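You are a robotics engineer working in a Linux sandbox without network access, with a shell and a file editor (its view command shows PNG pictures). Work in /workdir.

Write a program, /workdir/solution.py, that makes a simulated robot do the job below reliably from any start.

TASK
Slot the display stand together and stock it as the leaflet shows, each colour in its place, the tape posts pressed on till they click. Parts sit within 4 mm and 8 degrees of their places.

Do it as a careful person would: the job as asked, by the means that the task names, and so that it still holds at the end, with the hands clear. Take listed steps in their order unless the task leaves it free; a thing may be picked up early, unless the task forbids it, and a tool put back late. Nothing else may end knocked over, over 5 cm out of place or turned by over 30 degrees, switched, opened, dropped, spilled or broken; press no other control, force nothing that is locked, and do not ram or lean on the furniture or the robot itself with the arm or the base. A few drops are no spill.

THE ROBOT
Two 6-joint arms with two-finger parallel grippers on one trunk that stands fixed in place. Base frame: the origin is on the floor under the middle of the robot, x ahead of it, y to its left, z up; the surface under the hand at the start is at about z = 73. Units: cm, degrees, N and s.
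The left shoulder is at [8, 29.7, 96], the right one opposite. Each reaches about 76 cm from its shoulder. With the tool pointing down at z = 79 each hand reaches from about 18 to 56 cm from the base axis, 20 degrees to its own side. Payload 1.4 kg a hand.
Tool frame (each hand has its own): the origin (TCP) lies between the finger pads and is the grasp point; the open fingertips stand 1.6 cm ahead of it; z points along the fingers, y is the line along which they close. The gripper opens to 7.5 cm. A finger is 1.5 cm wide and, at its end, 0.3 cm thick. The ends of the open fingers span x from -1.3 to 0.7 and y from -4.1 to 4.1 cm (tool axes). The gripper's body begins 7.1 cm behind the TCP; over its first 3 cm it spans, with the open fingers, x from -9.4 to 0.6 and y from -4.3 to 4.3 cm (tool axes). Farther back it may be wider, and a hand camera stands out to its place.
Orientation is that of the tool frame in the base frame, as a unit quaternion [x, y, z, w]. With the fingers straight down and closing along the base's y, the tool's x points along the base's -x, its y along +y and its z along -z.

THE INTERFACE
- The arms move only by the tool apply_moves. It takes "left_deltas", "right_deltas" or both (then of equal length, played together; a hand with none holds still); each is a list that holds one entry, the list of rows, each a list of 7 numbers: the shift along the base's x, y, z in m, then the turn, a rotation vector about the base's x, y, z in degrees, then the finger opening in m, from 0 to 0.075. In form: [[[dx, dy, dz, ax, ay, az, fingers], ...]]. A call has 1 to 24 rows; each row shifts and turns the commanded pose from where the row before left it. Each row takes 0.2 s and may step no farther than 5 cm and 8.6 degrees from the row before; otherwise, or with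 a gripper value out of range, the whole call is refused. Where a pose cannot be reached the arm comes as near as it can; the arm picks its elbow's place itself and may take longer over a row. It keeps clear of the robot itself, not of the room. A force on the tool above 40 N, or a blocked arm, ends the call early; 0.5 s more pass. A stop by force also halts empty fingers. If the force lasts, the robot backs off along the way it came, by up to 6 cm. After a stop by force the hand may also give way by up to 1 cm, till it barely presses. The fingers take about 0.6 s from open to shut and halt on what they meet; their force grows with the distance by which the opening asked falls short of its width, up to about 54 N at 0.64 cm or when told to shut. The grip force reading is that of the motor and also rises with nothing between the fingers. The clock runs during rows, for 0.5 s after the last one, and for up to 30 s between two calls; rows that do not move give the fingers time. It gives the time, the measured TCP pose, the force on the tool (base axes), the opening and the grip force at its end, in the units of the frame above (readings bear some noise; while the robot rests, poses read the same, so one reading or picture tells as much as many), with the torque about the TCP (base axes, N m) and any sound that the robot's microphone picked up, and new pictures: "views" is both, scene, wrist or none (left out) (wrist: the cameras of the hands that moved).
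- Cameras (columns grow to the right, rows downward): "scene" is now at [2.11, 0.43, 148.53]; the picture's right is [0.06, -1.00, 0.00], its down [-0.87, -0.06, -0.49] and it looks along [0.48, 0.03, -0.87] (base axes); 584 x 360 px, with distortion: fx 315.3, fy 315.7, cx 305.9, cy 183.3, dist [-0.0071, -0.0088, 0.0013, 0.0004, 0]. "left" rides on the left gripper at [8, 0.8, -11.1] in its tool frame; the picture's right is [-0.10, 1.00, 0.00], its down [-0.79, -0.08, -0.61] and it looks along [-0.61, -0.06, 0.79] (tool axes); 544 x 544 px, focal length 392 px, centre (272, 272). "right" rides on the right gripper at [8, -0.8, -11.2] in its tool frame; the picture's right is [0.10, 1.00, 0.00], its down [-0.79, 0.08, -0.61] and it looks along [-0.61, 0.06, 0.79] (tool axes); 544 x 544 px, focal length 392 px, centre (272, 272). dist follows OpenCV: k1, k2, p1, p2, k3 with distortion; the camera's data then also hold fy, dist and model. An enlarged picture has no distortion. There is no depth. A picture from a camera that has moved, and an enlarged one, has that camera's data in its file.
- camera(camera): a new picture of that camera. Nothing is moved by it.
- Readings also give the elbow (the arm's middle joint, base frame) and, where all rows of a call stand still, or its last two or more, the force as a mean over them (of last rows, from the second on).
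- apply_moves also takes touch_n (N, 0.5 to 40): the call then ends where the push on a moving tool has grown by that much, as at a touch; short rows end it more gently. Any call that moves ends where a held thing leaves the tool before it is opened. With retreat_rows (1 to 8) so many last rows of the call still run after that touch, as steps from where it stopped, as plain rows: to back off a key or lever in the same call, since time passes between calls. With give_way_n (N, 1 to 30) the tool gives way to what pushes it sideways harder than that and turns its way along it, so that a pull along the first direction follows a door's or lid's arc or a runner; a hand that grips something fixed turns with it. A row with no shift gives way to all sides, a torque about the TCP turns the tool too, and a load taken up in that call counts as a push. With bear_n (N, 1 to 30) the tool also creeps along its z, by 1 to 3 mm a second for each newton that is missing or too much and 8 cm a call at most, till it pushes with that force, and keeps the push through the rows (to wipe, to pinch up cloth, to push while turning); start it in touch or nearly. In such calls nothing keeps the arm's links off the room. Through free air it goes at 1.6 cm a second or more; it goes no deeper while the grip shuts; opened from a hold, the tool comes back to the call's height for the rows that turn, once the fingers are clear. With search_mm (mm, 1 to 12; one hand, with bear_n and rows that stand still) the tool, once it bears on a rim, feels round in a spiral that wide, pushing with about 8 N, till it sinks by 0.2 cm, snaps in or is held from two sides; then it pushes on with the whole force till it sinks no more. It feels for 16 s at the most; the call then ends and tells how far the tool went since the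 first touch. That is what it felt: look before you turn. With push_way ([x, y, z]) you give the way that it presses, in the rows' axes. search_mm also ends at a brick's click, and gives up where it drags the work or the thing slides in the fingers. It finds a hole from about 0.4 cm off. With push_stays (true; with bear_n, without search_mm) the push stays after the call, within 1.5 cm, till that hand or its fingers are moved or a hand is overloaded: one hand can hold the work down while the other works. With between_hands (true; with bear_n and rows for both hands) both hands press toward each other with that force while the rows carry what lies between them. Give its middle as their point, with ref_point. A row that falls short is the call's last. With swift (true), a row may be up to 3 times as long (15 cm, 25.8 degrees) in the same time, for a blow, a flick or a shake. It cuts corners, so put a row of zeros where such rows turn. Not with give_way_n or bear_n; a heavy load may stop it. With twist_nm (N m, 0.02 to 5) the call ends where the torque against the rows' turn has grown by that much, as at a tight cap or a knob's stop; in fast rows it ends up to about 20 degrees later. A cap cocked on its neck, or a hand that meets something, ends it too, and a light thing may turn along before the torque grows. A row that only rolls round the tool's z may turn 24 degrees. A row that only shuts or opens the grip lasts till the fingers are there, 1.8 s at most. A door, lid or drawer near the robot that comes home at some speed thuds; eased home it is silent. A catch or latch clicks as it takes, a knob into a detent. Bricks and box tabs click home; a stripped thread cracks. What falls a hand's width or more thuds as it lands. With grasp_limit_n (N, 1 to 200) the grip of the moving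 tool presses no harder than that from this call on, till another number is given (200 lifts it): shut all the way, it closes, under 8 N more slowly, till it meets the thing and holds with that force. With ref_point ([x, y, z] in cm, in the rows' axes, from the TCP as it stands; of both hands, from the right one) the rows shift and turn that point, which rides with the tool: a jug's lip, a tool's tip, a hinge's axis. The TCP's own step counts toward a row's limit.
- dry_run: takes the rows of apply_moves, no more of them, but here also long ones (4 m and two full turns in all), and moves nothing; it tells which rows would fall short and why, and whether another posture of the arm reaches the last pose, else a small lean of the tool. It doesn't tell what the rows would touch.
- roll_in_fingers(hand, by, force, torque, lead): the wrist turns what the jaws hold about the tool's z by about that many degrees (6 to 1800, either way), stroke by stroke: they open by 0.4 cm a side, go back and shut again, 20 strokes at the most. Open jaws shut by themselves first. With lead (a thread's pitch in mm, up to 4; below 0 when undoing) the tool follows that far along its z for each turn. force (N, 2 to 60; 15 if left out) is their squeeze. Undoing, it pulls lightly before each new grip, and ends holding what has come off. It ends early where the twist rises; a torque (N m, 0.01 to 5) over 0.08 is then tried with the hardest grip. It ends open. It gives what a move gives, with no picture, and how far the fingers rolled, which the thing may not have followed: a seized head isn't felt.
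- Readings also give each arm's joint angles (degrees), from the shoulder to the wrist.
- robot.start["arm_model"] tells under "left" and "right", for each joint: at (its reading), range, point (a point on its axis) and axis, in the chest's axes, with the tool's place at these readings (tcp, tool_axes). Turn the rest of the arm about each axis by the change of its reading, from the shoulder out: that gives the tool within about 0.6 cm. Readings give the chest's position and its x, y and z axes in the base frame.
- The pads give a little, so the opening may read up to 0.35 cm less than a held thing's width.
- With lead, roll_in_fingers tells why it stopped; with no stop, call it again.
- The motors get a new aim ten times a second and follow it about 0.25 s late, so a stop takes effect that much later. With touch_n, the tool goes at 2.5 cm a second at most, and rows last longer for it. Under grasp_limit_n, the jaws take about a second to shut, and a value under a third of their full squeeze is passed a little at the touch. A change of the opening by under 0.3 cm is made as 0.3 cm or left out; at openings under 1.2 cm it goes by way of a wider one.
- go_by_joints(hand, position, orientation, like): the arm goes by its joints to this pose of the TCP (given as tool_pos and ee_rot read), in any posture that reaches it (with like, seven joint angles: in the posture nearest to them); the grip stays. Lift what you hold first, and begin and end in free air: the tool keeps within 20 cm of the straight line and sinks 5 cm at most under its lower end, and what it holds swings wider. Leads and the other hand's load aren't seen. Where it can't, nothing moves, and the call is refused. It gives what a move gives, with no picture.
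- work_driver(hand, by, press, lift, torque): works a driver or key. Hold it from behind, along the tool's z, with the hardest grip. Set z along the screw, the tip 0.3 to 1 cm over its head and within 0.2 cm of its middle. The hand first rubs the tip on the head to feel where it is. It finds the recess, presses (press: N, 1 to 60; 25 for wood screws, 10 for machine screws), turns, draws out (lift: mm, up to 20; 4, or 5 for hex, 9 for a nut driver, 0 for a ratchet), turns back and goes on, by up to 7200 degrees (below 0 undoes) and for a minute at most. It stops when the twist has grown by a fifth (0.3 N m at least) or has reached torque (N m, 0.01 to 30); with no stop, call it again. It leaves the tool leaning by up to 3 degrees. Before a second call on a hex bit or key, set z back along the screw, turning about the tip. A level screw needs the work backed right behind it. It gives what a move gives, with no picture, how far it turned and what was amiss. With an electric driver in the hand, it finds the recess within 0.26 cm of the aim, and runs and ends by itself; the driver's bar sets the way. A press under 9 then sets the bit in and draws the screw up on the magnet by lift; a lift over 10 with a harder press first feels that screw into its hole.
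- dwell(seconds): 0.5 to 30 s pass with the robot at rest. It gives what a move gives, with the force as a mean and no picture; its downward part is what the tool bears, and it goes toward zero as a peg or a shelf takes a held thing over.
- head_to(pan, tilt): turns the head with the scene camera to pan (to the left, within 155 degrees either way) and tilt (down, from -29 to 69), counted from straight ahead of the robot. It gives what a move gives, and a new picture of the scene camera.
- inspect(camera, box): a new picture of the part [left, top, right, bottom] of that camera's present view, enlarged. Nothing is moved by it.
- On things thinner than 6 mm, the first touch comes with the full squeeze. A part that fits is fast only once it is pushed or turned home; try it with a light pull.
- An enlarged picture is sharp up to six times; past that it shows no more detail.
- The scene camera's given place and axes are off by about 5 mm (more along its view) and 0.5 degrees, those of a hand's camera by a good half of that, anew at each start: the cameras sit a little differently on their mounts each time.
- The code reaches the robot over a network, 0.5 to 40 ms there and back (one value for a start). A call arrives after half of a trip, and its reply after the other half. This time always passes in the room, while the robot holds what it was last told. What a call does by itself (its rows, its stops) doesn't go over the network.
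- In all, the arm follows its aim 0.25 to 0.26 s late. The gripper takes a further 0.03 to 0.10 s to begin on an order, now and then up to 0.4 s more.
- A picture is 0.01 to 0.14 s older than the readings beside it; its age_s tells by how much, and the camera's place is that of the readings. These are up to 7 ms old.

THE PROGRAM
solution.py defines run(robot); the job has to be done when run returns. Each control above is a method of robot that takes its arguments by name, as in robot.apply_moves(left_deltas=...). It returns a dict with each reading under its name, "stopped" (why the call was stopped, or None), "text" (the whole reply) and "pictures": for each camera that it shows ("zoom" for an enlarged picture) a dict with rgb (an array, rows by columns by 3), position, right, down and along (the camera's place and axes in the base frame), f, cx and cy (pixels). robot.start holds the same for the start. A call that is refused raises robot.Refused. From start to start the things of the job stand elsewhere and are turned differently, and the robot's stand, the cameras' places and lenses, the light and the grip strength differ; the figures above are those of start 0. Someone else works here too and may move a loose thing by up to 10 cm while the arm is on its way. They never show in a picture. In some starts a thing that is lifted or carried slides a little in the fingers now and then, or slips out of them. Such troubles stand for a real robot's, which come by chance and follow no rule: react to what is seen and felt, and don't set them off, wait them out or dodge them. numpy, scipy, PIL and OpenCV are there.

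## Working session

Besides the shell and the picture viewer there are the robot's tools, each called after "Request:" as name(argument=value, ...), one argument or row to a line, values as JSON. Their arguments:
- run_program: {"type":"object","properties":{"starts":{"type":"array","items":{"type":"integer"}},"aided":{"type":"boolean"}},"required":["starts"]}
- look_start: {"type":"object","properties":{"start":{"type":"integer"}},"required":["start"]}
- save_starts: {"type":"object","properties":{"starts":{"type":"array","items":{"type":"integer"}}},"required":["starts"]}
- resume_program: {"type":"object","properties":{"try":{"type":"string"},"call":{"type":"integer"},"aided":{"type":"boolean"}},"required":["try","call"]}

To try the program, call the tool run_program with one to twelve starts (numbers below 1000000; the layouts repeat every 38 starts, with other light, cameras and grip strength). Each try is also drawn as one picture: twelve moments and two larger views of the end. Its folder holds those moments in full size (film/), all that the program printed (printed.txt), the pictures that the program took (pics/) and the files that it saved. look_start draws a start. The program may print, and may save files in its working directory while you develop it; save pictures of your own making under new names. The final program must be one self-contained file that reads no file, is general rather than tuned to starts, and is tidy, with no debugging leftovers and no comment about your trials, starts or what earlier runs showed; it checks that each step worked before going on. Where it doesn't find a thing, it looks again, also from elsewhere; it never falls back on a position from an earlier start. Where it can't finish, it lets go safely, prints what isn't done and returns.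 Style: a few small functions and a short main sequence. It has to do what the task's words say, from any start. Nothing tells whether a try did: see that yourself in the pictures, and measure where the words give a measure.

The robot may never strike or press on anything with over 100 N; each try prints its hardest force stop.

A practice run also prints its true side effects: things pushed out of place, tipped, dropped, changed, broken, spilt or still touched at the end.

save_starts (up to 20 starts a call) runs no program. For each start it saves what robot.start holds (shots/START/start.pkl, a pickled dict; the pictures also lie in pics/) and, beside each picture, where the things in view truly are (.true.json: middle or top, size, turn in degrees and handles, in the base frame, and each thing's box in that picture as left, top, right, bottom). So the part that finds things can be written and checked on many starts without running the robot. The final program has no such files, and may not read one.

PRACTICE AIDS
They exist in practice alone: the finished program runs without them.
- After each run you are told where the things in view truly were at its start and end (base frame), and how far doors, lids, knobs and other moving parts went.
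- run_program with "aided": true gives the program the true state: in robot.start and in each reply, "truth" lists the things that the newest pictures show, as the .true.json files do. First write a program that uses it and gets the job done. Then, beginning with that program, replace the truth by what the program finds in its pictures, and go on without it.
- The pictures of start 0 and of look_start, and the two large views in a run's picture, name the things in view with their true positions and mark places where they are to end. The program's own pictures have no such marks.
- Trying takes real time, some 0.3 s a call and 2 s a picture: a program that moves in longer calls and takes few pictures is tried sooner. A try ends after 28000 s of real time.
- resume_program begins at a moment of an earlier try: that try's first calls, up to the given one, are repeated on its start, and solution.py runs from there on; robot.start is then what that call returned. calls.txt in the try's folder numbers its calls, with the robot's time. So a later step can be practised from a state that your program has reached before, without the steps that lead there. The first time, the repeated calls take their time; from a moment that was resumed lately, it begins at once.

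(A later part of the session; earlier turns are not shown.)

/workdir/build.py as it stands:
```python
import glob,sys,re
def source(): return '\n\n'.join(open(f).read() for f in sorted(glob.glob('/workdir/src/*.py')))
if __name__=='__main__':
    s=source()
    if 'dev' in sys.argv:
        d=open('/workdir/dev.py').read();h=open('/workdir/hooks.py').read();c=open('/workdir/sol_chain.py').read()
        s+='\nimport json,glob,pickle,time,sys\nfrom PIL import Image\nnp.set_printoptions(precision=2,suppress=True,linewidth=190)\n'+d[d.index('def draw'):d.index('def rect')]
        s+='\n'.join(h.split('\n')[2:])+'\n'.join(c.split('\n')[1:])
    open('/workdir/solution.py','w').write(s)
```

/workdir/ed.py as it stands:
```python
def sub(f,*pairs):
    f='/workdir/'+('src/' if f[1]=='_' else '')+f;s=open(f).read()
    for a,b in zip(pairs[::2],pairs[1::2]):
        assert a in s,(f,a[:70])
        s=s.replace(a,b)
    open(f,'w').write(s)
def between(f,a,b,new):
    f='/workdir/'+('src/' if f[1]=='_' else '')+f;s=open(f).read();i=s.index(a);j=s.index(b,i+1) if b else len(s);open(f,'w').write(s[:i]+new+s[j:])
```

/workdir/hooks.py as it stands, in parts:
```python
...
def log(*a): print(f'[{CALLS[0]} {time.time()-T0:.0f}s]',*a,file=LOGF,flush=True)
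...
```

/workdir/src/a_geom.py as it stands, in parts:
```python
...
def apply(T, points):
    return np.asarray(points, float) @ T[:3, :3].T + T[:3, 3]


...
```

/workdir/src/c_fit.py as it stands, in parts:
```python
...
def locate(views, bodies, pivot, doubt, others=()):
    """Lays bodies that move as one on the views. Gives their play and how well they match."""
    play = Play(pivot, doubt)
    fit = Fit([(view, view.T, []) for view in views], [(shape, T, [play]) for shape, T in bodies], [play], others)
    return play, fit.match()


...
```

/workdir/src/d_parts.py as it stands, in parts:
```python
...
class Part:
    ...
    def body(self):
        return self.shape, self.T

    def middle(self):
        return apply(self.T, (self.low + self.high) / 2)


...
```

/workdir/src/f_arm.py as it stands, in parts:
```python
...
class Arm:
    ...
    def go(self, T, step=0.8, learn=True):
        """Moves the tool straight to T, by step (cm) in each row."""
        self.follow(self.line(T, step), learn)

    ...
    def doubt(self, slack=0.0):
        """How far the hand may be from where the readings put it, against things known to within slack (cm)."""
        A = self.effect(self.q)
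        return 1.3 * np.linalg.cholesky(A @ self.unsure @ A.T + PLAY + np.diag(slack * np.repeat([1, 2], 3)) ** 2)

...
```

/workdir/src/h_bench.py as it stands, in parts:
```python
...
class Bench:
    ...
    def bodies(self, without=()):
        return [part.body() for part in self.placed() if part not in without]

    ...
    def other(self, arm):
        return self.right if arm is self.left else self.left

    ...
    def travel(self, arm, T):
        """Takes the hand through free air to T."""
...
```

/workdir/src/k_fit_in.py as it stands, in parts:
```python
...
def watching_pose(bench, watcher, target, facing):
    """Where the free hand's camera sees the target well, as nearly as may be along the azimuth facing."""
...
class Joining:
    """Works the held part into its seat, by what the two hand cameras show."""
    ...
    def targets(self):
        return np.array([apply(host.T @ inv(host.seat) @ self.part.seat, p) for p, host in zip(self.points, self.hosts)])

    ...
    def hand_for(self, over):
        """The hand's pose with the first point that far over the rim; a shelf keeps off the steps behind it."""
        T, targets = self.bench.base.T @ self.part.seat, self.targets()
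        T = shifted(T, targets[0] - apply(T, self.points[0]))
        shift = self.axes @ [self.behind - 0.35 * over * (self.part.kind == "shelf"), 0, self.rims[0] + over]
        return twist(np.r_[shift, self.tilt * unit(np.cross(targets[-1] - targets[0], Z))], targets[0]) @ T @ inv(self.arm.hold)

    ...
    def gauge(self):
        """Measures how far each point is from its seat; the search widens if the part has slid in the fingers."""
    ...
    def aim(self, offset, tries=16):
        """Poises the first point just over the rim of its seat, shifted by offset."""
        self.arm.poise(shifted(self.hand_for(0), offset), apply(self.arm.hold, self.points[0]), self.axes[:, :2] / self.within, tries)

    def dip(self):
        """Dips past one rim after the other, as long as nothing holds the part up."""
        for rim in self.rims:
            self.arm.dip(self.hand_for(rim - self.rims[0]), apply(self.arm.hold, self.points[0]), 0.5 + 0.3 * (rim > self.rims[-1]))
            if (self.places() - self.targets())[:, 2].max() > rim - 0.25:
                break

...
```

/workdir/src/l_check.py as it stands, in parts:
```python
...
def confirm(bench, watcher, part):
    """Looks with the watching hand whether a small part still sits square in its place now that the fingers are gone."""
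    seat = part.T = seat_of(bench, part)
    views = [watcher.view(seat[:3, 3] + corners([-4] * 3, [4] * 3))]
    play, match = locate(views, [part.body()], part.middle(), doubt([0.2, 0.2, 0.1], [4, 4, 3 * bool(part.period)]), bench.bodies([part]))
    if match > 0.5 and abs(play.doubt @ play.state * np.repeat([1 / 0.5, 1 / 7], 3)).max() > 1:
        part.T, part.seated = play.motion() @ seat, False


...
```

```bash
cd /workdir; cat > /tmp/e.py <<'EOF'
from ed import *
sub('l_check.py','''    play, match = locate(views, [part.body()], part.middle(), doubt([0.2, 0.2, 0.1], [4, 4, 3 * bool(part.period)]), bench.bodies([part]))
''','''    sigma = doubt([0.2, 0.2, 0.1], [4, 4, 3 * bool(part.period)])
    play, match = locate(views, [part.body()], part.middle(), sigma, bench.bodies([part]))
''')
EOF
python3 /tmp/e.py; cat > PATCH <<'EOF'
_fit_in=fit_in
SAB={'pink roll':1,'gold jar':1,'blue jar':1,'orange stamp':1,'teal stamp':1}
def fit_in(b,arm):
    p=arm.held
    if not SAB.pop(p.name,0): return _fit_in(b,arm)
    j=Joining(b,arm);w=b.other(arm);b.travel(arm,j.hand_for(2))
    b.travel(w,watching_pose(b,w,j.targets().mean(0)+j.rims[0]*Z,-60*w.side));j.gauge();arm.go(j.hand_for(1),0.4,learn=False)
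    a=np.random.default_rng().uniform(0,7) if p.kind!='stamp' else np.random.default_rng().integers(4)*np.pi/2
    off=(0.45 if p.kind!='roll' else .0)*j.axes@[np.cos(a),np.sin(a),0];j.aim(off,2);j.gauge();j.aim(off,4);log('SABOTAGE',p.name,off)
    arm.dip(j.hand_for(0),apply(arm.hold,j.points[0]),0.2);j.gauge()
EOF
python3 build.py dev; cp -r src bak/src_053
```

```text
(no output)
```

Request:
run_program(
  starts=[54,53,47,60],
)

```text
start 54: the program ran to its end; ended at 2167 s after 1297 calls; force stops 0; side effects: none; picture: runs/053_start54/film.png
truly, at the start (base frame, cm): stand base middle [61.3, -11.3, 73.9], turned -92.0 degrees; stepped side middle [66.8, 19.4, 83.5], turned -95.0 degrees; stepped side middle [66.3, 14.4, 83.5], turned -95.0 degrees; header sign middle [65.3, 9.5, 76.4], turned -5.0 degrees; stand shelf middle [61.2, -36.0, 73.5], turned 0.0 degrees; stand shelf middle [61.2, -44.0, 73.5], turned 0.0 degrees; stand shelf middle [60.8, -29.3, 74.0], turned 0.0 degrees; washi tape roll middle [44.4, -34.1, 73.7], turned -7.0 degrees; flower stamp middle [45.8, -17.2, 74.2], turned -51.0 degrees; washi tape roll middle [41.9, -48.2, 73.7], turned 15.0 degrees; flower stamp middle [46.5, 12.7, 74.2], turned 71.0 degrees; washi tape roll middle [41.9, -26.9, 73.7], turned 112.0 degrees; flower stamp middle [49.7, 6.3, 74.2], turned 85.0 degrees; glitter jar middle [39.8, 7.8, 74.9], turned 33.0 degrees; glitter jar middle [43.1, 20.4, 74.9], turned -88.0 degrees; glitter jar middle [39.9, -3.9, 74.9], turned 10.0 degrees
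truly, at the end (base frame, cm): stand base middle [45.8, -8.5, 73.9], turned -85.0 degrees; stepped side middle [45.7, 1.1, 83.5], turned -86.0 degrees; stepped side middle [47.2, -17.9, 83.5], turned -86.0 degrees; header sign middle [54.3, -7.8, 92.5], turned -85.0 degrees; stand shelf middle [39.9, -8.9, 78.0], turned 95.0 degrees; stand shelf middle [45.2, -8.5, 81.5], turned 95.0 degrees; stand shelf middle [50.5, -8.1, 85.5], turned 94.0 degrees; washi tape roll middle [50.0, -2.6, 86.2], turned 148.0 degrees; flower stamp middle [39.4, -3.3, 79.1], turned -86.0 degrees; washi tape roll middle [50.5, -8.2, 86.2], turned 124.0 degrees; flower stamp middle [39.9, -8.9, 79.1], turned 96.0 degrees; washi tape roll middle [50.9, -13.8, 86.2], turned 44.0 degrees; flower stamp middle [40.4, -14.5, 79.1], turned 94.0 degrees; glitter jar middle [44.6, -2.1, 83.3], turned 37.0 degrees; glitter jar middle [45.0, -6.3, 83.3], turned -103.0 degrees; glitter jar middle [45.3, -10.8, 83.3], turned -45.0 degrees
The stand is assembled and stocked.

start 53: the program ran to its end; ended at 1964 s after 1152 calls; force stops 0; side effects: none; picture: runs/053_start53/film.png
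truly, at the start (base frame, cm): stand base middle [51.5, 4.5, 73.9], turned -90.0 degrees; stepped side middle [53.0, 32.9, 83.5], turned -83.0 degrees; stepped side middle [53.6, 27.9, 83.5], turned -83.0 degrees; header sign middle [53.6, 22.9, 76.4], turned 7.0 degrees; stand shelf middle [51.2, -21.0, 73.5], turned 0.0 degrees; stand shelf middle [50.7, -29.6, 73.5], turned -3.0 degrees; stand shelf middle [51.2, -13.0, 74.0], turned 0.0 degrees; washi tape roll middle [27.8, -30.8, 73.7], turned -87.0 degrees; flower stamp middle [30.2, 16.2, 74.2], turned -137.0 degrees; washi tape roll middle [34.6, -13.2, 73.7], turned -141.0 degrees; flower stamp middle [36.8, 29.4, 74.2], turned -108.0 degrees; washi tape roll middle [36.6, -4.5, 73.7], turned 75.0 degrees; flower stamp middle [37.4, 10.5, 74.2], turned 51.0 degrees; glitter jar middle [30.4, 29.0, 74.9], turned -59.0 degrees; glitter jar middle [31.9, 36.9, 74.9], turned 140.0 degrees; glitter jar middle [38.1, 4.0, 74.9], turned 78.0 degrees
truly, at the end (base frame, cm): stand base middle [38.0, 2.6, 73.9], turned -94.0 degrees; stepped side middle [39.3, 12.0, 83.5], turned -94.0 degrees; stepped side middle [37.8, -7.0, 83.5], turned -94.0 degrees; header sign middle [46.5, 1.9, 92.5], turned -95.0 degrees; stand shelf middle [32.0, 3.0, 78.0], turned 85.0 degrees; stand shelf middle [37.3, 2.6, 81.5], turned 86.0 degrees; stand shelf middle [42.5, 2.2, 85.5], turned 85.0 degrees; washi tape roll middle [43.0, 7.8, 86.2], turned 14.0 degrees; flower stamp middle [32.5, 8.5, 79.1], turned 87.0 degrees; washi tape roll middle [42.5, 2.2, 86.2], turned -24.0 degrees; flower stamp middle [32.0, 3.0, 79.1], turned 177.0 degrees; washi tape roll middle [42.1, -3.4, 86.2], turned -80.0 degrees; flower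 stamp middle [31.6, -2.6, 79.1], turned 85.0 degrees; glitter jar middle [37.8, 9.2, 83.3], turned 43.0 degrees; glitter jar middle [37.5, 4.8, 83.3], turned -152.0 degrees; glitter jar middle [37.2, 0.4, 83.3], turned -75.0 degrees
The stand is assembled and stocked.

start 47: the program ran to its end; ended at 1573 s after 940 calls; force stops 0; side effects: none; picture: runs/053_start47/film.png
truly, at the start (base frame, cm): stand base middle [56.0, 1.9, 73.9], turned -91.0 degrees; stepped side middle [64.3, 24.8, 83.5], turned -86.0 degrees; header sign middle [64.1, 19.8, 76.4], turned 4.0 degrees; stand shelf middle [56.2, -26.0, 73.5], turned 0.0 degrees; stand shelf middle [56.1, -34.6, 73.5], turned -3.0 degrees; stand shelf middle [56.2, -18.0, 74.0], turned 0.0 degrees; washi tape roll middle [33.3, -21.8, 73.7], turned -175.0 degrees; flower stamp middle [40.9, 7.9, 74.2], turned -38.0 degrees; washi tape roll middle [32.5, -14.3, 73.7], turned -64.0 degrees; flower stamp middle [44.5, 31.2, 74.2], turned -129.0 degrees; washi tape roll middle [35.9, -35.3, 73.7], turned 180.0 degrees; flower stamp middle [39.7, 15.5, 74.2], turned -179.0 degrees; glitter jar middle [40.0, -14.2, 74.9], turned 86.0 degrees; glitter jar middle [35.6, 5.6, 74.9], turned -5.0 degrees; glitter jar middle [39.2, 21.0, 74.9], turned -26.0 degrees; glitter jar middle [41.8, -5.3, 74.9], turned -98.0 degrees
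truly, at the end (base frame, cm): stand base middle [41.3, 3.4, 73.9], turned -88.0 degrees; stepped side middle [41.5, 12.9, 83.5], turned -88.0 degrees; stepped side middle [42.0, -6.1, 83.5], turned -88.0 degrees; header sign middle [64.1, 19.7, 76.4], turned 4.0 degrees; stand shelf middle [35.2, 3.2, 78.0], turned 92.0 degrees; stand shelf middle [40.5, 3.4, 81.5], turned 92.0 degrees; stand shelf middle [45.8, 3.5, 85.5], turned 92.0 degrees; washi tape roll middle [45.6, 9.2, 86.2], turned -114.0 degrees; flower stamp middle [38.8, 32.2, 74.2], turned 0.0 degrees; washi tape roll middle [45.7, 3.6, 86.2], turned -62.0 degrees; flower stamp middle [44.5, 31.2, 74.2], turned -129.0 degrees; washi tape roll middle [45.9, -2.0, 86.2], turned -75.0 degrees; flower stamp middle [39.6, 26.7, 74.2], turned -90.0 degrees; glitter jar middle [40.4, 10.1, 83.3], turned 30.0 degrees; glitter jar middle [38.7, 5.8, 83.4], turned 90.0 degrees; glitter jar middle [39.2, 21.0, 74.9], turned -26.0 degrees
Stopped: the gold jar isn't where it was
Not done: gold jar, green jar, blue jar, orange stamp, black stamp, teal stamp, header

start 60: the program ran to its end; ended at 1964 s after 1241 calls; force stops 0; side effects: none; picture: runs/053_start60/film.png
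truly, at the start (base frame, cm): stand base middle [46.5, 4.5, 73.9], turned -90.0 degrees; stepped side middle [55.7, 32.4, 83.5], turned -96.0 degrees; stepped side middle [55.2, 27.4, 83.5], turned -96.0 degrees; header sign middle [54.2, 22.5, 76.4], turned -6.0 degrees; stand shelf middle [46.2, -21.0, 73.5], turned 0.0 degrees; stand shelf middle [46.0, -28.7, 73.5], turned -4.0 degrees; stand shelf middle [44.9, -13.0, 74.0], turned 2.0 degrees; washi tape roll middle [29.4, -18.5, 73.7], turned 8.0 degrees; flower stamp middle [28.7, 5.8, 74.2], turned -146.0 degrees; washi tape roll middle [25.7, -33.5, 73.7], turned -145.0 degrees; flower stamp middle [25.9, 32.2, 74.2], turned 21.0 degrees; washi tape roll middle [23.4, -8.3, 73.7], turned 138.0 degrees; flower stamp middle [27.9, 24.8, 74.2], turned 130.0 degrees; glitter jar middle [32.3, 18.3, 74.9], turned -28.0 degrees; glitter jar middle [35.2, 23.4, 74.9], turned 103.0 degrees; glitter jar middle [30.5, -1.7, 74.9], turned -176.0 degrees
truly, at the end (base frame, cm): stand base middle [43.8, 4.5, 73.9], turned -86.0 degrees; stepped side middle [43.8, 14.0, 83.5], turned -86.0 degrees; stepped side middle [45.1, -5.0, 83.5], turned -86.0 degrees; header sign middle [52.3, 5.1, 92.5], turned -86.0 degrees; stand shelf middle [37.9, 4.1, 78.0], turned 94.0 degrees; stand shelf middle [43.2, 4.4, 81.5], turned 94.0 degrees; stand shelf middle [48.4, 4.8, 85.5], turned -86.0 degrees; washi tape roll middle [48.0, 10.4, 86.2], turned -15.0 degrees; flower stamp middle [37.5, 9.7, 79.1], turned -86.0 degrees; washi tape roll middle [48.4, 4.8, 86.2], turned -157.0 degrees; flower stamp middle [37.9, 4.1, 79.1], turned -85.0 degrees; washi tape roll middle [48.8, -0.8, 86.2], turned -174.0 degrees;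 flower stamp middle [38.3, -1.5, 79.1], turned -176.0 degrees; glitter jar middle [42.7, 11.0, 83.3], turned 82.0 degrees; glitter jar middle [43.1, 6.6, 83.3], turned 82.0 degrees; glitter jar middle [43.4, 2.3, 83.3], turned 113.0 degrees
Not done: blue jar
```

```bash
cd /workdir; ls; python3 st.py 053; grep -h "confirm\|SABOTAGE" runs/053_*/log.txt | cut -c1-200 | head -80; cat PATCH
```

```text
PATCH
__pycache__
bak
build.py
dev.py
ed.py
fake.py
hd.sh
hooks.py
kin.py
kin0.py
lg.sh
mont.py
names.py
o.png
o1.txt
o2.txt
old_arm_test.py
pics
plot.py
pr.py
runs
shots
sol_chain.py
sol_fit1.py
solution.py
src
st.py
start0
summ.py
t1.py
t10.py
t11.py
t12.py
t13.py
t14.py
t15.py
t16.py
t17.py
t18.py
t19.py
t2.py
t20.py
t21.py
t22.py
t23.py
t24.py
t25.py
t26.py
t27.py
t28.py
t29.py
t3.py
t30.py
t31.py
t32.py
t33.py
t34.py
t35.py
t36.py
t37.py
t38.py
t39.py
t4.py
t40.py
t41.py
t42.py
t43.py
t44.py
t5.py
t6.py
t7.py
t8.py
t9.py
util.py
start47 940 calls 1103s: 
   165 look 10s red jar [ 1.6 -2.6 0. ] stock 0.00
   aside7 draw@209 risi lesi whsh pish yesh lepo mipo ripo tero piro puro reja goja 
   894 look 15s gold jar [12.7 1.7 -2. ] UNSEATED gold jar stock 0.12
   goja goja 
   898 ! set_aside no free spot for the gold jar
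   898 ! mount no free spot for the gold jar
   goja 
   907 ! mount the gold jar isn't where it was
   goja 
   914 ! set_aside no free spot for the gold jar
   914 ! mount no free spot for the gold jar
   goja 
   922 ! mount the gold jar isn't where it was
   goja 
   933 ! mount the gold jar isn't where it was
  
start53 1152 calls 1383s: aside6 draw@184 
   199 ! draw_base out of reach
   risi lesi whsh pish yesh lepo mipo ripo tero piro puro reja goja grja blja orst orst blst test test he@1104:2/0
start54 1297 calls 1617s: aside8 draw@214 risi@236:2/10 lesi whsh pish yesh lepo mipo ripo tero piro puro reja goja grja blja orst orst blst test test he@1246:2/0
start60 1241 calls 1481s: aside3 draw@110 risi lesi whsh pish yesh lepo mipo ripo tero piro puro reja goja grja blja 
   862 look 12s LOST blue jar UNSEATED blue jar stock 0.12
   blja 
   862 > search
   882 ! mount the blue jar isn't where it was
   899 look 16s LOST blue jar stock 0.12
   blja 
   899 > search
   943 look 8s LOST blue jar stock 0.12
   orst 
   991 look 12s orange stamp [-0.3 0.2 -0.2] LOST blue jar stock 0.12
   orst 
   1039 look 12s LOST blue jar stock 0.12
   blst 
   1088 look 10s LOST blue jar stock 0.12
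   test 
   1132 look 9s teal stamp [-0.1 0.3 -0.4] LOST blue jar stock 0.11
   test 
   1185 look 9s LOST blue jar stock 0.12
   he@1185:2/0 
   1241 look 8s LOST blue jar stock 0.11
  
[705 764s]   fit111 confirm 0.0s m=0.89 m0=0.89 n=101 [-0.   -0.14  0.02  0.09 -0.31  0.  ]
[705 764s] < confirm 1 teal roll #111 m0.89 [-0.   -0.14  0.02  0.09 -0.31  0.  ] 
[740 812s] SABOTAGE pink roll [0. 0. 0.]
[749 823s]   fit118 confirm 0.0s m=0.95 m0=0.95 n=99 [-0.05 -0.2   0.01  0.14 -0.08  0.  ]
[749 823s] < confirm 1 pink roll #118 m0.95 [-0.05 -0.2   0.01  0.14 -0.08  0.  ] 
[796 894s]   fit126 confirm 0.1s m=0.91 m0=0.91 n=101 [-0.14  0.15  0.03  0.03 -0.2   0.  ]
[796 894s] < confirm 1 purple roll #126 m0.91 [-0.14  0.15  0.03  0.03 -0.2   0.  ] 
[837 948s]   fit134 confirm 0.0s m=0.87 m0=0.87 n=105 [ 0.13  0.06  0.13 -0.78 -0.58  0.  ]
[837 948s] < confirm 1 red jar #134 m0.87 [ 0.13  0.06  0.13 -0.78 -0.58  0.  ] 
[868 995s] SABOTAGE gold jar [0.45 0.05 0.  ]
[879 1009s]   fit141 confirm 0.0s m=0.17 m0=0.17 n=101 [-0.33  0.38 -0.15 -3.41 -6.06  0.  ]
[879 1009s] < confirm 1 gold jar #141 m0.17 [-0.33  0.38 -0.15 -3.41 -6.06  0.  ] 
[655 680s]   fit106 confirm 0.0s m=0.88 m0=0.88 n=101 [-0.03 -0.19 -0.02 -0.02 -0.01  0.  ]
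[655 680s] < confirm 1 teal roll #106 m0.88 [-0.03 -0.19 -0.02 -0.02 -0.01  0.  ] 
[683 723s] SABOTAGE pink roll [0. 0. 0.]
[694 736s]   fit113 confirm 0.0s m=0.95 m0=0.95 n=100 [-0.26  0.32 -0.06  0.25  0.2   0.  ]
[694 736s] < confirm 1 pink roll #113 m0.95 [-0.26  0.32 -0.06  0.25  0.2   0.  ] 
[743 808s]   fit123 confirm 0.0s m=0.92 m0=0.92 n=101 [-0.19  0.38 -0.03  0.15 -0.19  0.  ]
[743 808s] < confirm 1 purple roll #123 m0.92 [-0.19  0.38 -0.03  0.15 -0.19  0.  ] 
[787 872s]   fit131 confirm 0.0s m=0.88 m0=0.88 n=104 [ 0.11 -0.03  0.13  0.1  -0.51  0.  ]
[787 872s] < confirm 1 red jar #131 m0.88 [ 0.11 -0.03  0.13  0.1  -0.51  0.  ] 
[815 914s] SABOTAGE gold jar [ 0.28 -0.35  0.  ]
[827 929s]   fit138 confirm 0.0s m=0.91 m0=0.91 n=105 [ 0.1  -0.08  0.15  0.36 -0.78  0.  ]
[827 929s] < confirm 1 gold jar #138 m0.91 [ 0.1  -0.08  0.15  0.36 -0.78  0.  ] 
[865 982s]   fit146 confirm 0.0s m=0.81 m0=0.81 n=96 [ 0.27 -0.13  0.04 -0.72 -0.78  0.  ]
[865 982s] < confirm 1 green jar #146 m0.81 [ 0.27 -0.13  0.04 -0.72 -0.78  0.  ] 
[896 1026s] SABOTAGE blue jar [-0.31  0.32  0.  ]
[906 1041s]   fit153 confirm 0.0s m=0.87 m0=0.87 n=93 [ 0.05  0.09  0.13 -0.82 -1.17  0.  ]
[906 1041s] < confirm 1 blue jar #153 m0.87 [ 0.05  0.09  0.13 -0.82 -1.17  0.  ] 
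[932 1080s] SABOTAGE orange stamp [ 0.45 -0.04  0.  ]
[942 1092s]   fit160 confirm 0.0s m=0.92 m0=0.92 n=89 [ -0.1   -0.42   0.61  -1.78 -13.82  -3.46]
[942 1092s] < confirm 1 orange stamp #160 m0.92 [ -0.1   -0.42   0.61  -1.78 -13.82  -3.46] UNSEATED
[986 1155s]   fit168 confirm 0.0s m=0.93 m0=0.93 n=75 [ 0.12  0.13  0.11 -0.6  -0.66  0.88]
[986 1155s] < confirm 1 orange stamp #168 m0.93 [ 0.12  0.13  0.11 -0.6  -0.66  0.88] 
[1023 1207s]   fit176 confirm 0.0s m=0.92 m0=0.92 n=76 [-0.03 -0.23  0.16 -0.89  0.84 -0.02]
[1023 1207s] < confirm 1 black stamp #176 m0.92 [-0.03 -0.23  0.16 -0.89  0.84 -0.02] 
[1050 1244s] SABOTAGE teal stamp [-0.03 -0.45  0.  ]
[1061 1257s]   fit183 confirm 0.0s m=0.91 m0=0.91 n=102 [ -0.09  -0.64   0.62 -12.67   0.85  -0.57]
[1061 1257s] < confirm 1 teal stamp #183 m0.91 [ -0.09  -0.64   0.62 -12.67   0.85  -0.57] UNSEATED
[1102 1311s]   fit191 confirm 0.0s m=0.88 m0=0.88 n=76 [ 0.15  0.12  0.17 -0.14  0.22 -0.22]
[1102 1311s] < confirm 1 teal stamp #191 m0.88 [ 0.15  0.12  0.17 -0.14  0.22 -0.22] 
[751 838s]   fit124 confirm 0.0s m=0.91 m0=0.91 n=93 [-0.17 -0.08 -0.04  0.14 -1.01  0.  ]
[751 838s] < confirm 1 teal roll #124 m0.91 [-0.17 -0.08 -0.04  0.14 -1.01  0.  ] 
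[781 887s] SABOTAGE pink roll [0. 0. 0.]
[790 898s]   fit131 confirm 0.0s m=0.98 m0=0.98 n=96 [-0.16  0.21 -0.08 -0.11 -0.18  0.  ]
[790 898s] < confirm 1 pink roll #131 m0.98 [-0.16  0.21 -0.08 -0.11 -0.18  0.  ] 
[838 967s]   fit139 confirm 0.0s m=0.90 m0=0.90 n=96 [-0.11  0.34 -0.09  0.01 -0.3   0.  ]
[838 967s] < confirm 1 purple roll #139 m0.90 [-0.11  0.34 -0.09  0.01 -0.3   0.  ] 
[891 1040s]   fit147 confirm 0.0s m=0.92 m0=0.92 n=101 [-0.01 -0.09 -0.11 -0.12 -0.66  0.  ]
[891 1040s] < confirm 1 red jar #147 m0.92 [-0.01 -0.09 -0.11 -0.12 -0.66  0.  ] 
[923 1090s] SABOTAGE gold jar [0.39 0.23 0.  ]
[932 1104s]   fit154 confirm 0.0s m=0.93 m0=0.93 n=92 [-0.08  0.2  -0.1  -0.18 -0.63  0.  ]
[932 1104s] < confirm 1 gold jar #154 m0.93 [-0.08  0.2  -0.1  -0.18 -0.63  0.  ] 
[987 1182s]   fit162 confirm 0.0s m=0.85 m0=0.85 n=93 [ 0.12 -0.15  0.17 -0.94 -0.94  0.  ]
[987 1182s] < confirm 1 green jar #162 m0.85 [ 0.12 -0.15  0.17 -0.94 -0.94  0.  ] 
[1021 1231s] SABOTAGE blue jar [-0.45 -0.01  0.  ]
[1030 1243s]   fit169 confirm 0.0s m=0.91 m0=0.91 n=85 [-0.15  0.16  0.05 -0.53 -0.99  0.  ]
[1030 1243s] < confirm 1 blue jar #169 m0.91 [-0.15  0.16  0.05 -0.53 -0.99  0.  ] 
[1060 1287s] SABOTAGE orange stamp [ 0.04 -0.45  0.  ]
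[1069 1298s]   fit176 confirm 0.0s m=0.92 m0=0.92 n=86 [ -0.02   0.11   0.46 -13.87  -1.16   1.  ]
[1069 1298s] < confirm 1 orange stamp #176 m0.92 [ -0.02   0.11   0.46 -13.87  -1.16   1.  ] UNSEATED
[1112 1357s]   fit184 confirm 0.0s m=0.95 m0=0.95 n=74 [ 0.07 -0.01  0.12  0.04 -1.05 -1.13]
[1112 1357s] < confirm 1 orange stamp #184 m0.95 [ 0.07 -0.01  0.12  0.04 -1.05 -1.13] 
[1156 1421s]   fit192 confirm 0.0s m=0.93 m0=0.93 n=73 [ 0.18  0.04 -0.01 -1.03 -0.48 -0.29]
[1156 1421s] < confirm 1 black stamp #192 m0.93 [ 0.18  0.04 -0.01 -1.03 -0.48 -0.29] 
[1186 1466s] SABOTAGE teal stamp [-0.45 -0.04  0.  ]
[1198 1479s]   fit199 confirm 0.0s m=0.85 m0=0.85 n=99 [-0.02 -0.3   0.42 -1.07 11.87  0.97]
[1198 1479s] < confirm 1 teal stamp #199 m0.85 [-0.02 -0.3   0.42 -1.07 11.87  0.97] UNSEATED
[1242 1542s]   fit207 confirm 0.0s m=0.85 m0=0.85 n=91 [-0.02  0.39  0.38 -0.09 -0.15  0.42]
[1242 1542s] < confirm 1 teal stamp #207 m0.85 [-0.02  0.39  0.38 -0.09 -0.15  0.42] 
[598 652s]   fit96 confirm 0.0s m=0.86 m0=0.86 n=101 [-0.17 -0.27 -0.03  0.12 -0.1   0.  ]
[598 652s] < confirm 1 teal roll #96 m0.86 [-0.17 -0.27 -0.03  0.12 -0.1   0.  ] 
[633 709s] SABOTAGE pink roll [0. 0. 0.]
[643 723s]   fit103 confirm 0.0s m=0.94 m0=0.94 n=101 [-0.16 -0.17  0.02  0.16  0.15  0.  ]
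[643 723s] < confirm 1 pink roll #103 m0.94 [-0.16 -0.17  0.02  0.16  0.15  0.  ] 
[686 786s]   fit111 confirm 0.0s m=0.88 m0=0.88 n=100 [-0.1  -0.27 -0.08  0.08 -0.09  0.  ]
[686 786s] < confirm 1 purple roll #111 m0.88 [-0.1  -0.27 -0.08  0.08 -0.09  0.  ] 
[727 845s]   fit119 confirm 0.0s m=0.92 m0=0.92 n=103 [-0.17 -0.14 -0.01  0.09 -0.25  0.  ]
[727 845s] < confirm 1 red jar #119 m0.92 [-0.17 -0.14 -0.01  0.09 -0.25  0.  ] 
[762 891s] SABOTAGE gold jar [ 0.21 -0.4   0.  ]
_fit_in=fit_in
SAB={'pink roll':1,'gold jar':1,'blue jar':1,'orange stamp':1,'teal stamp':1}
def fit_in(b,arm):
    p=arm.held
    if not SAB.pop(p.name,0): return _fit_in(b,arm)
    j=Joining(b,arm);w=b.other(arm);b.travel(arm,j.hand_for(2))
    b.travel(w,watching_pose(b,w,j.targets().mean(0)+j.rims[0]*Z,-60*w.side));j.gauge();arm.go(j.hand_for(1),0.4,learn=False)
    a=np.random.default_rng().uniform(0,7) if p.kind!='stamp' else np.random.default_rng().integers(4)*np.pi/2
    off=(0.45 if p.kind!='roll' else .0)*j.axes@[np.cos(a),np.sin(a),0];j.aim(off,2);j.gauge();j.aim(off,4);log('SABOTAGE',p.name,off)
    arm.dip(j.hand_for(0),apply(arm.hold,j.points[0]),0.2);j.gauge()
```

```bash
cd /workdir; wc -l src/*; cat src/l_check.py src/m_main.py
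```

```text
   59 src/a_geom.py
  287 src/c_fit.py
   55 src/d_kin.py
  109 src/d_parts.py
   87 src/e_survey.py
  271 src/f_arm.py
  108 src/g_room.py
  159 src/h_bench.py
  154 src/i_plan.py
  139 src/j_pick.py
  243 src/k_fit_in.py
   90 src/l_check.py
  126 src/m_main.py
 1887 total
# ---------------------------------------------------------------- looking round between the steps

def refit_stand(bench, views):
    """Follows the stand, which may have slid, with all that it carries."""
    best = 0.45, None
    for shift, turn in ((0.7, 3), (0.7, 3), (2, 6), (4, 10)):
        stand = stand_in_play(bench)
        whole = Play(bench.base.T[:3, 3], resting_doubt(bench.base, shift, turn))
        joints = [plays[0] for part, (_, _, plays) in stand.items() if part.kind in ("side", "shelf")]
        fit = Fit([(view, view.T, []) for view in views], [(shape, T, plays + [whole]) for shape, T, plays in stand.values()],
                  [whole, *joints], bench.bodies(stand))
        if fit.match() > best[0]:
            best = fit.match(), {part: moved(T, plays + [whole]) for part, (_, T, plays) in stand.items()}
        if best[0] > 0.7:
            break
        for part in stand:
            part.T = bench.base.T @ part.seat
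    for part in best[1] or ():
        part.T = best[1][part]
    for part in bench.parts(*STOCK, "header"):
        if part.seated:
            part.T = bench.base.T @ part.seat
    return bool(best[1])


def refit_loose(bench, views, part, known=True):
    """Follows a part; its T becomes None if it doesn't show, unless it is known to lie where it can't be seen."""
    sigma = doubt([0.3, 0.3, 0], [1, 0, 1]) if part.kind in UPRIGHT else resting_doubt(part, 0.4, 4)
    sigma = doubt([0.08, 0.2, 0.3], [1, 0.5, 0.3]) if part is bench.header and part.seated else sigma
    if not known or sum(len(visible_edges(view, [part.body()], bench.bodies([part]))) for view in views) >= 15:
        play, match = locate(views, [part.body()], part.T[:3, 3], sigma, bench.bodies([part]))
        part.T = play.motion() @ part.T if match > 0.5 else None


def seat_of(bench, part):
    host = mates(bench, part)[0][1]
    return host.T @ inv(host.seat) @ part.seat


def confirm(bench, watcher, part):
    """Looks with the watching hand whether a small part still sits square in its place now that the fingers are gone."""
    seat = part.T = seat_of(bench, part)
    views = [watcher.view(seat[:3, 3] + corners([-4] * 3, [4] * 3))]
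    sigma = doubt([0.2, 0.2, 0.1], [4, 4, 3 * bool(part.period)])
    play, match = locate(views, [part.body()], part.middle(), sigma, bench.bodies([part]))
    if match > 0.5 and abs(play.doubt @ play.state * np.repeat([1 / 0.5, 1 / 7], 3)).max() > 1:
        part.T, part.seated = play.motion() @ seat, False


def check_stock(bench, views):
    """Sees whether all that was put on the stand still sits in its place, and whether a lost part has dropped into its own."""
    for part in bench.parts(*STOCK, "header"):
        known = part.seated
        if known or part.T is None and mates(bench, part)[0][1].seated:
            seat = part.T = seat_of(bench, part)
            part.seated = True
            refit_loose(bench, views, part, known)
            part.seated = part.T is not None and np.linalg.norm(gap(seat, part.T)[:2]) < 0.45


def look_round(bench):
    """Parks the hands, looks whether everything is where it is thought to be, and finds again what isn't."""
    for arm in bench.arms:
        bench.park(arm)
    views = bench.photograph(np.concatenate([outline(part, part.T) for part in bench.placed()]), 3)
    if not refit_stand(bench, views):
        raise Trouble("can't make out the stand")
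    for part in bench.placed():
        if not part.seated and part is not bench.rack:
            refit_loose(bench, views, part)
    check_stock(bench, views)
    if bench.lost():
        views = bench.whole_table()
        bench.find_lost(views)
        bench.map_clutter(views)


def search(bench):
    """Looks for lost parts from elsewhere, with the hand cameras."""
    for arm, y, x in itertools.product(bench.arms, (10, 32), (40, 58)):
        if bench.lost() and not arm.held:
            with contextlib.suppress(Trouble):
                bench.park(bench.other(arm))
                bench.travel(arm, watching_pose(bench, arm, np.array([x, y * arm.side, TABLE]), 0))
                views = [arm.view()]
                arm.sight(views, bench.bodies())
                bench.find_lost(views)
    for arm in bench.arms:
        bench.park(arm)
    bench.map_clutter(bench.whole_table())
# ---------------------------------------------------------------- the job

def back_off(bench):
    """After trouble: notes what has slipped out, and lifts the hands clear of the work."""
    for arm in bench.arms:
        if arm.held and (arm.opening > 0 or arm.width < 0.5 * arm.held.width):
            arm.held.T, arm.held = None, None
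        with contextlib.suppress(Trouble):
            if not arm.held and arm.opening == 0:
                arm.grip(min(7.5, arm.width + 1))
            if bench.room().clearance(arm.side, arm.q, arm.width) < 4:
                arm.go(shifted(arm.hand(), 4 * Z), 0.5, learn=False)


def persist(bench, step, *args, tries=5):
    """Does a step and looks round; after trouble it backs off, looks round and begins the step again."""
    for count in range(tries):
        try:
            step(bench, *args)
            break
        except Trouble:
            back_off(bench)
            if count == tries - 1:
                raise
        finally:
            look_round(bench)


def make_room(bench):
    """Draws the base into reach, after clearing its way."""
    for enough in (0.2, 0.05, 0.0, -0.1):
        if bench.lost():
            search(bench)
        if any(part.kind not in SMALL for part in bench.lost()):
            raise Trouble("can't find the whole kit")
        track = [bench.base.T] if site_worth(bench, bench.base.T) > enough else choose_track(bench)
        lane = Lane(bench, track)
        for _ in range(20):
            if not (part := next_to_clear(bench, lane)):
                break
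            persist(bench, set_aside, part, lane)
        if len(track) == 1:
            return
        with contextlib.suppress(Trouble):
            persist(bench, draw_base, track, tries=1)


def make_way(bench, part):
    """Sets aside a small part that is hard to take to its seat from where it lies, or one that is in a big part's way."""
    lane = Lane(bench, [bench.base.T])
    if part.kind not in SMALL:
        gaps = {other: elbow_room(other, lane.wanted) for other in bench.loose()}
        part = min((other for other in gaps if gaps[other] < 1), key=gaps.get, default=None)
    if part:
        set_aside(bench, part, lane)
    return part is not None


def mount(bench, part):
    """Takes a part and fits it; a grasp with which that has failed twice is given up for a new one."""
    if part.T is None:
        search(bench)
    part.sought = part.T is None
    if part.seated or part.sought:
        return
    for arm in bench.arms:
        if arm.held and (arm.held is not part or part.tries % 2 == 0 and part.kind not in UPRIGHT):
            set_down(bench, arm)
    if not bench.holder(part):
        plan, part.picks = plan_now(bench, part), part.picks + 1
        if (plan.worth < 0.08 and part.picks < 4 or part.picks == 5) and make_way(bench, part):
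            return
        pick(bench, part, plan)
    arm = bench.holder(part)
    fit_in(bench, arm)
    part.seated = True
    if part.kind in STOCK:
        let_go(bench, arm)
        bench.park(arm)
        confirm(bench, bench.other(arm), part)
    else:
        with contextlib.suppress(Trouble):
            bench.park(bench.other(arm))
        let_go(bench, arm)


def get_ready(bench):
    if not any(bench.survey(tilt) for tilt in (56, 52, 60)):
        raise Trouble("can't find the base")
    for arm in bench.arms:
        bench.calibrate(arm)
    look_round(bench)


def is_due(bench, part):
    if part.seated:
        return part.presses < 3 and proud(bench, part)[0] > 0.3
    return (part.T is not None or not part.sought) and all(host.seated for _, host in mates(bench, part))


def assemble(bench):
    for _ in range(len(bench.kit) + 12):
        if part := next((part for part in bench.kit if is_due(bench, part)), None):
            persist(bench, press_home if part.seated else mount, part)


def withdraw(bench):
    """Puts back what a hand still holds, and takes both hands out of the way."""
    for arm in bench.arms:
        with contextlib.suppress(Trouble):
            if arm.held:
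                set_down(bench, arm)
            bench.park(arm)


def run(robot):
    bench = Bench(robot)
    try:
        get_ready(bench)
        make_room(bench)
        assemble(bench)
    except Trouble as trouble:
        print("Stopped:", trouble)
        withdraw(bench)
    left = [part.name for part in bench.kit if not part.seated]
    print("Not done: " + ", ".join(left) if left else "The stand is assembled and stocked.")
```

```bash
cd /workdir; rm PATCH.bak 2>/dev/null; mv PATCH bak/PATCH_sabotage; ls runs | tail -6; grep -n "SABOTAGE blue" -B25 -A50 runs/053_*60*/log.txt | cut -c1-220
```

```text
052_start75
052_start81
053_start47
053_start53
053_start54
053_start60
467-[803 948s] < bear_down 1 F=0.0 [[-0.14, -0.02, 0.02]]
468-[805 950s]   fit134 gauge 0.6s m=0.90 m0=0.70 n=912 [-0.29 -0.11  0.14  0.2  -0.27 -0.21] [0. 0. 0. 0. 0. 0.] [ 0.01 -0.    0.01  0.11  0.04  0.08] [ 0.08  0.01  0.04 -0.09  0.6  -0.01] [ 0.04 -0.03 -0.01 -0.01 -0.47
469-[805 950s] < gauge 2 #134 m0.90 [[-0.07, -0.07, 0.11]] rot [-0.7  0.6  0. ] slid [-0.1 -0.2  0.5] pink shelf[0. 0. 0.]
470-[808 955s]   route right [[40.0, 0.0, 89.0], [15.0, -54.0, 98.0]] 0.3s
471-[812 959s]   fit135 confirm 0.0s m=0.84 m0=0.84 n=90 [ 0.21 -0.08  0.07 -1.   -0.74  0.  ]
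472-[812 959s] < confirm 1 green jar #135 m0.84 [ 0.21 -0.08  0.07 -1.   -0.74  0.  ] 
473-[812 959s]   route left [[15.0, 54.0, 98.0]] 0.1s
474-[815 964s]   fit136 refit_stand 0.8s m=0.88 m0=0.94 n=2616 [-0.  0.  0.  0.  0. -0.] [ 0.02  0.01 -0.01  0.05 -0.21 -0.06] [ 0.04  0.01 -0.01 -0.16 -0.05  0.04] [ 0.04 -0.01  0.05  0.04 -0.23 -0.03] [-0.    0.03  0.0
475-[815 965s] look 5s stock 0.12
476-[815 965s] > mount blue jar
477-[815 965s] > pick blue jar
478-[816 967s]   route right [[26.0, 10.0, 84.0], [27.0, 12.0, 80.0]] 0.2s
479-[820 973s]   fit137 sight 0.1s m=0.86 m0=1.00 n=377 [ 0.02 -0.    0.39  0.76  0.32 -0.2 ]
480-[820 973s]   fit138 look_at 0.0s m=0.88 m0=0.88 n=128 [-0.04  0.1  -0.07  0.    0.    0.  ]
481-[823 974s] < reach 3 [ 0.05 -0.01  0.22  0.15 -0.1   0.06]
482-[824 975s] < reach 1 [ 0.09 -0.04 -0.23 -0.09  0.17  0.03]
483-[826 978s] < pick right worth 1.06 lean 35 width 2.65
484-[826 978s]   route right [[37.0, -6.0, 89.0], [43.0, -2.0, 87.0]] 0.4s
485-[829 983s]   route left [[36.0, 11.0, 94.0]] 0.1s
486-[833 989s]   fit139 gauge 0.7s m=0.88 m0=0.67 n=1128 [-0.11 -0.    0.13  0.12 -0.18 -0.05] [0. 0. 0. 0. 0. 0.] [ 0.02  0.01  0.03 -0.08 -0.15 -0.08] [-0.01  0.01  0.04 -0.24  0.27  0.05] [ 0.06  0.   -0.02 -0.13 -0.1
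487-[833 989s] < gauge 2 #139 m0.88 [[-0.31, 0.04, 2.42]] rot [-0.7  0.3  0.6] slid [0.2 0.1 0.6] pink shelf[-0.  -0.1  0. ]
488-[836 994s] < aim 2 [[0.51, 0.44, 1.15]]
489-[838 996s]   fit140 gauge 0.7s m=0.87 m0=0.57 n=1083 [-0.18 -0.03  0.08  0.15 -0.17 -0.08] [0. 0. 0. 0. 0. 0.] [ 0.02  0.    0.02 -0.04 -0.11 -0.01] [0.02 0.   0.06 0.34 0.13 0.  ] [ 0.06 -0.01 -0.02 -0.11 -0.1  -0.0
490-[838 996s] < gauge 2 #140 m0.87 [[0.48, 0.39, 1.14]] rot [-0.4 -0.3  0.2] slid [0.2 0.1 0.8] pink shelf[-0.  -0.1  0.1]
491-[839 998s] < aim 1 [[0.43, 0.36, 0.94]]
492:[839 998s] SABOTAGE blue jar [0.35 0.28 0.  ]
493-[842 1002s]   fit141 gauge 0.6s m=0.88 m0=0.65 n=1061 [-0.2  -0.02  0.06  0.12 -0.11 -0.13] [0. 0. 0. 0. 0. 0.] [ 0.02  0.02  0.03 -0.09 -0.05 -0.01] [-0.01  0.    0.01 -0.23 -0.13  0.  ] [ 0.06  0.01 -0.01 -0.12  0.
494-[842 1002s] < gauge 2 #141 m0.88 [[0.37, 0.33, 0.68]] rot [-0.4  0.5 -0.2] slid [0.2 0.1 1. ] pink shelf[ 0.  -0.1  0.1]
495-[845 1006s]   route right [[41.0, -3.0, 91.0], [15.0, -54.0, 98.0]] 0.1s
496-[849 1011s]   fit142 confirm 0.0s m=0.09 m0=0.09 n=90 [-0.15  0.02 -0.01  0.92  0.89  0.  ]
497-[849 1011s] < confirm 1 blue jar #142 m0.09 [-0.15  0.02 -0.01  0.92  0.89  0.  ] 
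498-[849 1011s]   route left [[15.0, 54.0, 98.0]] 0.1s
499-[853 1016s]   fit143 refit_stand 0.8s m=0.86 m0=0.94 n=2574 [-0.   -0.    0.    0.    0.    0.02] [ 0.02  0.01 -0.01  0.05 -0.18 -0.05] [ 0.01  0.   -0.01 -0.14 -0.14  0.05] [ 0.04 -0.01  0.05  0.05 -0.22 -0.03] [-0.
500-[862 1023s] look 12s LOST blue jar UNSEATED blue jar stock 0.12
501-[862 1023s] > mount blue jar
502-[862 1023s] > search
503-[863 1024s]   route left [[33.0, 10.0, 87.0]] 0.1s
504-[866 1028s]   fit144 sight 0.2s m=0.82 m0=0.99 n=1165 [-0.06 -0.09 -0.14  0.28  0.2   0.22]
505-[866 1029s]   route left [[15.0, 54.0, 98.0]] 0.2s
506-[877 1037s] > pick blue jar
507-[878 1038s]   route right [[47.0, -16.0, 84.0], [54.0, -13.0, 80.0]] 0.2s
508-[882 1042s]   fit145 sight 0.1s m=0.24 m0=1.00 n=168 [-0.21 -0.23 -0.21  0.08  0.41 -0.03]
509-[882 1042s]   fit146 sight 0.1s m=0.24 m0=1.00 n=168 [-0.22 -0.23 -0.21  0.07  0.45 -0.07]
510-[882 1043s]   fit147 look_at 0.0s m=0.00 m0=0.00 n=128 [-0.6  -0.3  -0.01  0.    0.    0.  ]
511-[882 1043s] ! pick Trouble the blue jar isn't where it was
512-[882 1043s] ! mount Trouble the blue jar isn't where it was
513-[882 1043s] > back_off
514-[883 1044s]   route right [[51.0, -14.0, 85.0], [15.0, -54.0, 98.0]] 0.1s
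515-[890 1051s]   fit148 refit_stand 1.4s m=0.85 m0=0.94 n=5220 [ 0. -0.  0.  0.  0. -0.] [ 0.02  0.01 -0.01  0.03 -0.18 -0.07] [ 0.02  0.01 -0.01 -0.17 -0.09  0.04] [ 0.04 -0.01  0.05  0.04 -0.23 -0.03] [-0.    0.04  0.
516-[899 1059s] look 16s LOST blue jar stock 0.12
517-[899 1059s] > mount blue jar
518-[899 1059s] > search
519-[900 1060s]   route left [[33.0, 10.0, 87.0]] 0.1s
520-[903 1064s]   fit149 sight 0.1s m=0.83 m0=0.97 n=1161 [-0.05 -0.05 -0.12  0.29  0.18  0.18]
521-[903 1064s]   route left [[42.0, 10.0, 91.0]] 0.1s
522-[905 1066s]   fit150 sight 0.2s m=0.85 m0=0.00 n=1316 [ 0.19  0.13 -0.11  0.29  0.22  0.53]
523-[905 1066s]   route left [[38.0, 20.0, 88.0], [36.0, 32.0, 84.0]] 0.1s
524-[908 1069s]   fit151 sight 0.1s m=0.87 m0=0.98 n=372 [-0.    0.16 -0.08  0.17  0.26  0.04]
525-[908 1069s]   route left [[52.0, 32.0, 83.0]] 0.1s
526-[910 1071s]   fit152 sight 0.1s m=0.92 m0=0.00 n=90 [-0.04 -0.08 -0.2   0.14  0.06  0.03]
527-[910 1071s]   route left [[15.0, 54.0, 98.0]] 0.1s
528-[912 1074s]   route right [[34.0, -9.0, 86.0]] 0.1s
529-[915 1078s]   fit153 sight 0.2s m=0.83 m0=0.75 n=700 [-0.08  0.04 -0.06  0.07  0.35 -0.06]
530-[915 1079s]   route right [[42.0, -9.0, 91.0]] 0.1s
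531-[917 1081s]   fit154 sight 0.1s m=0.77 m0=0.74 n=620 [ 0.22 -0.18 -0.14 -0.01  0.4  -0.44]
532-[917 1081s]   route right [[34.0, -31.0, 86.0]] 0.1s
533-[919 1083s]   fit155 sight 0.1s m=0.87 m0=0.92 n=31 [-0.05 -0.17 -0.29 -0.55  0.29 -0.12]
534-[919 1084s]   route right [[50.0, -31.0, 85.0]] 0.1s
535-[921 1086s]   fit156 sight 0.1s m=0.00 m0=0.00 n=0 [0. 0. 0. 0. 0. 0.]
536-[921 1086s]   fit157 sight 0.0s m=0.00 m0=0.00 n=0 [0. 0. 0. 0. 0. 0.]
537-[921 1086s]   route right [[37.0, -40.0, 95.0], [15.0, -54.0, 98.0]] 0.2s
538-[934 1096s]   fit158 refit_stand 0.7s m=0.85 m0=0.95 n=2618 [-0.  0.  0.  0.  0. -0.] [ 0.02  0.01 -0.01  0.03 -0.19 -0.05] [ 0.03  0.   -0.01 -0.17 -0.12  0.05] [ 0.04 -0.01  0.05  0.04 -0.22 -0.03] [-0.    0.03  0.
539-[943 1103s] look 8s LOST blue jar stock 0.12
540-[943 1103s] > mount orange stamp
541-[943 1103s] > pick orange stamp
542-[944 1104s]   route left [[28.0, 7.0, 83.0], [28.0, 7.0, 79.0]] 0.2s
```

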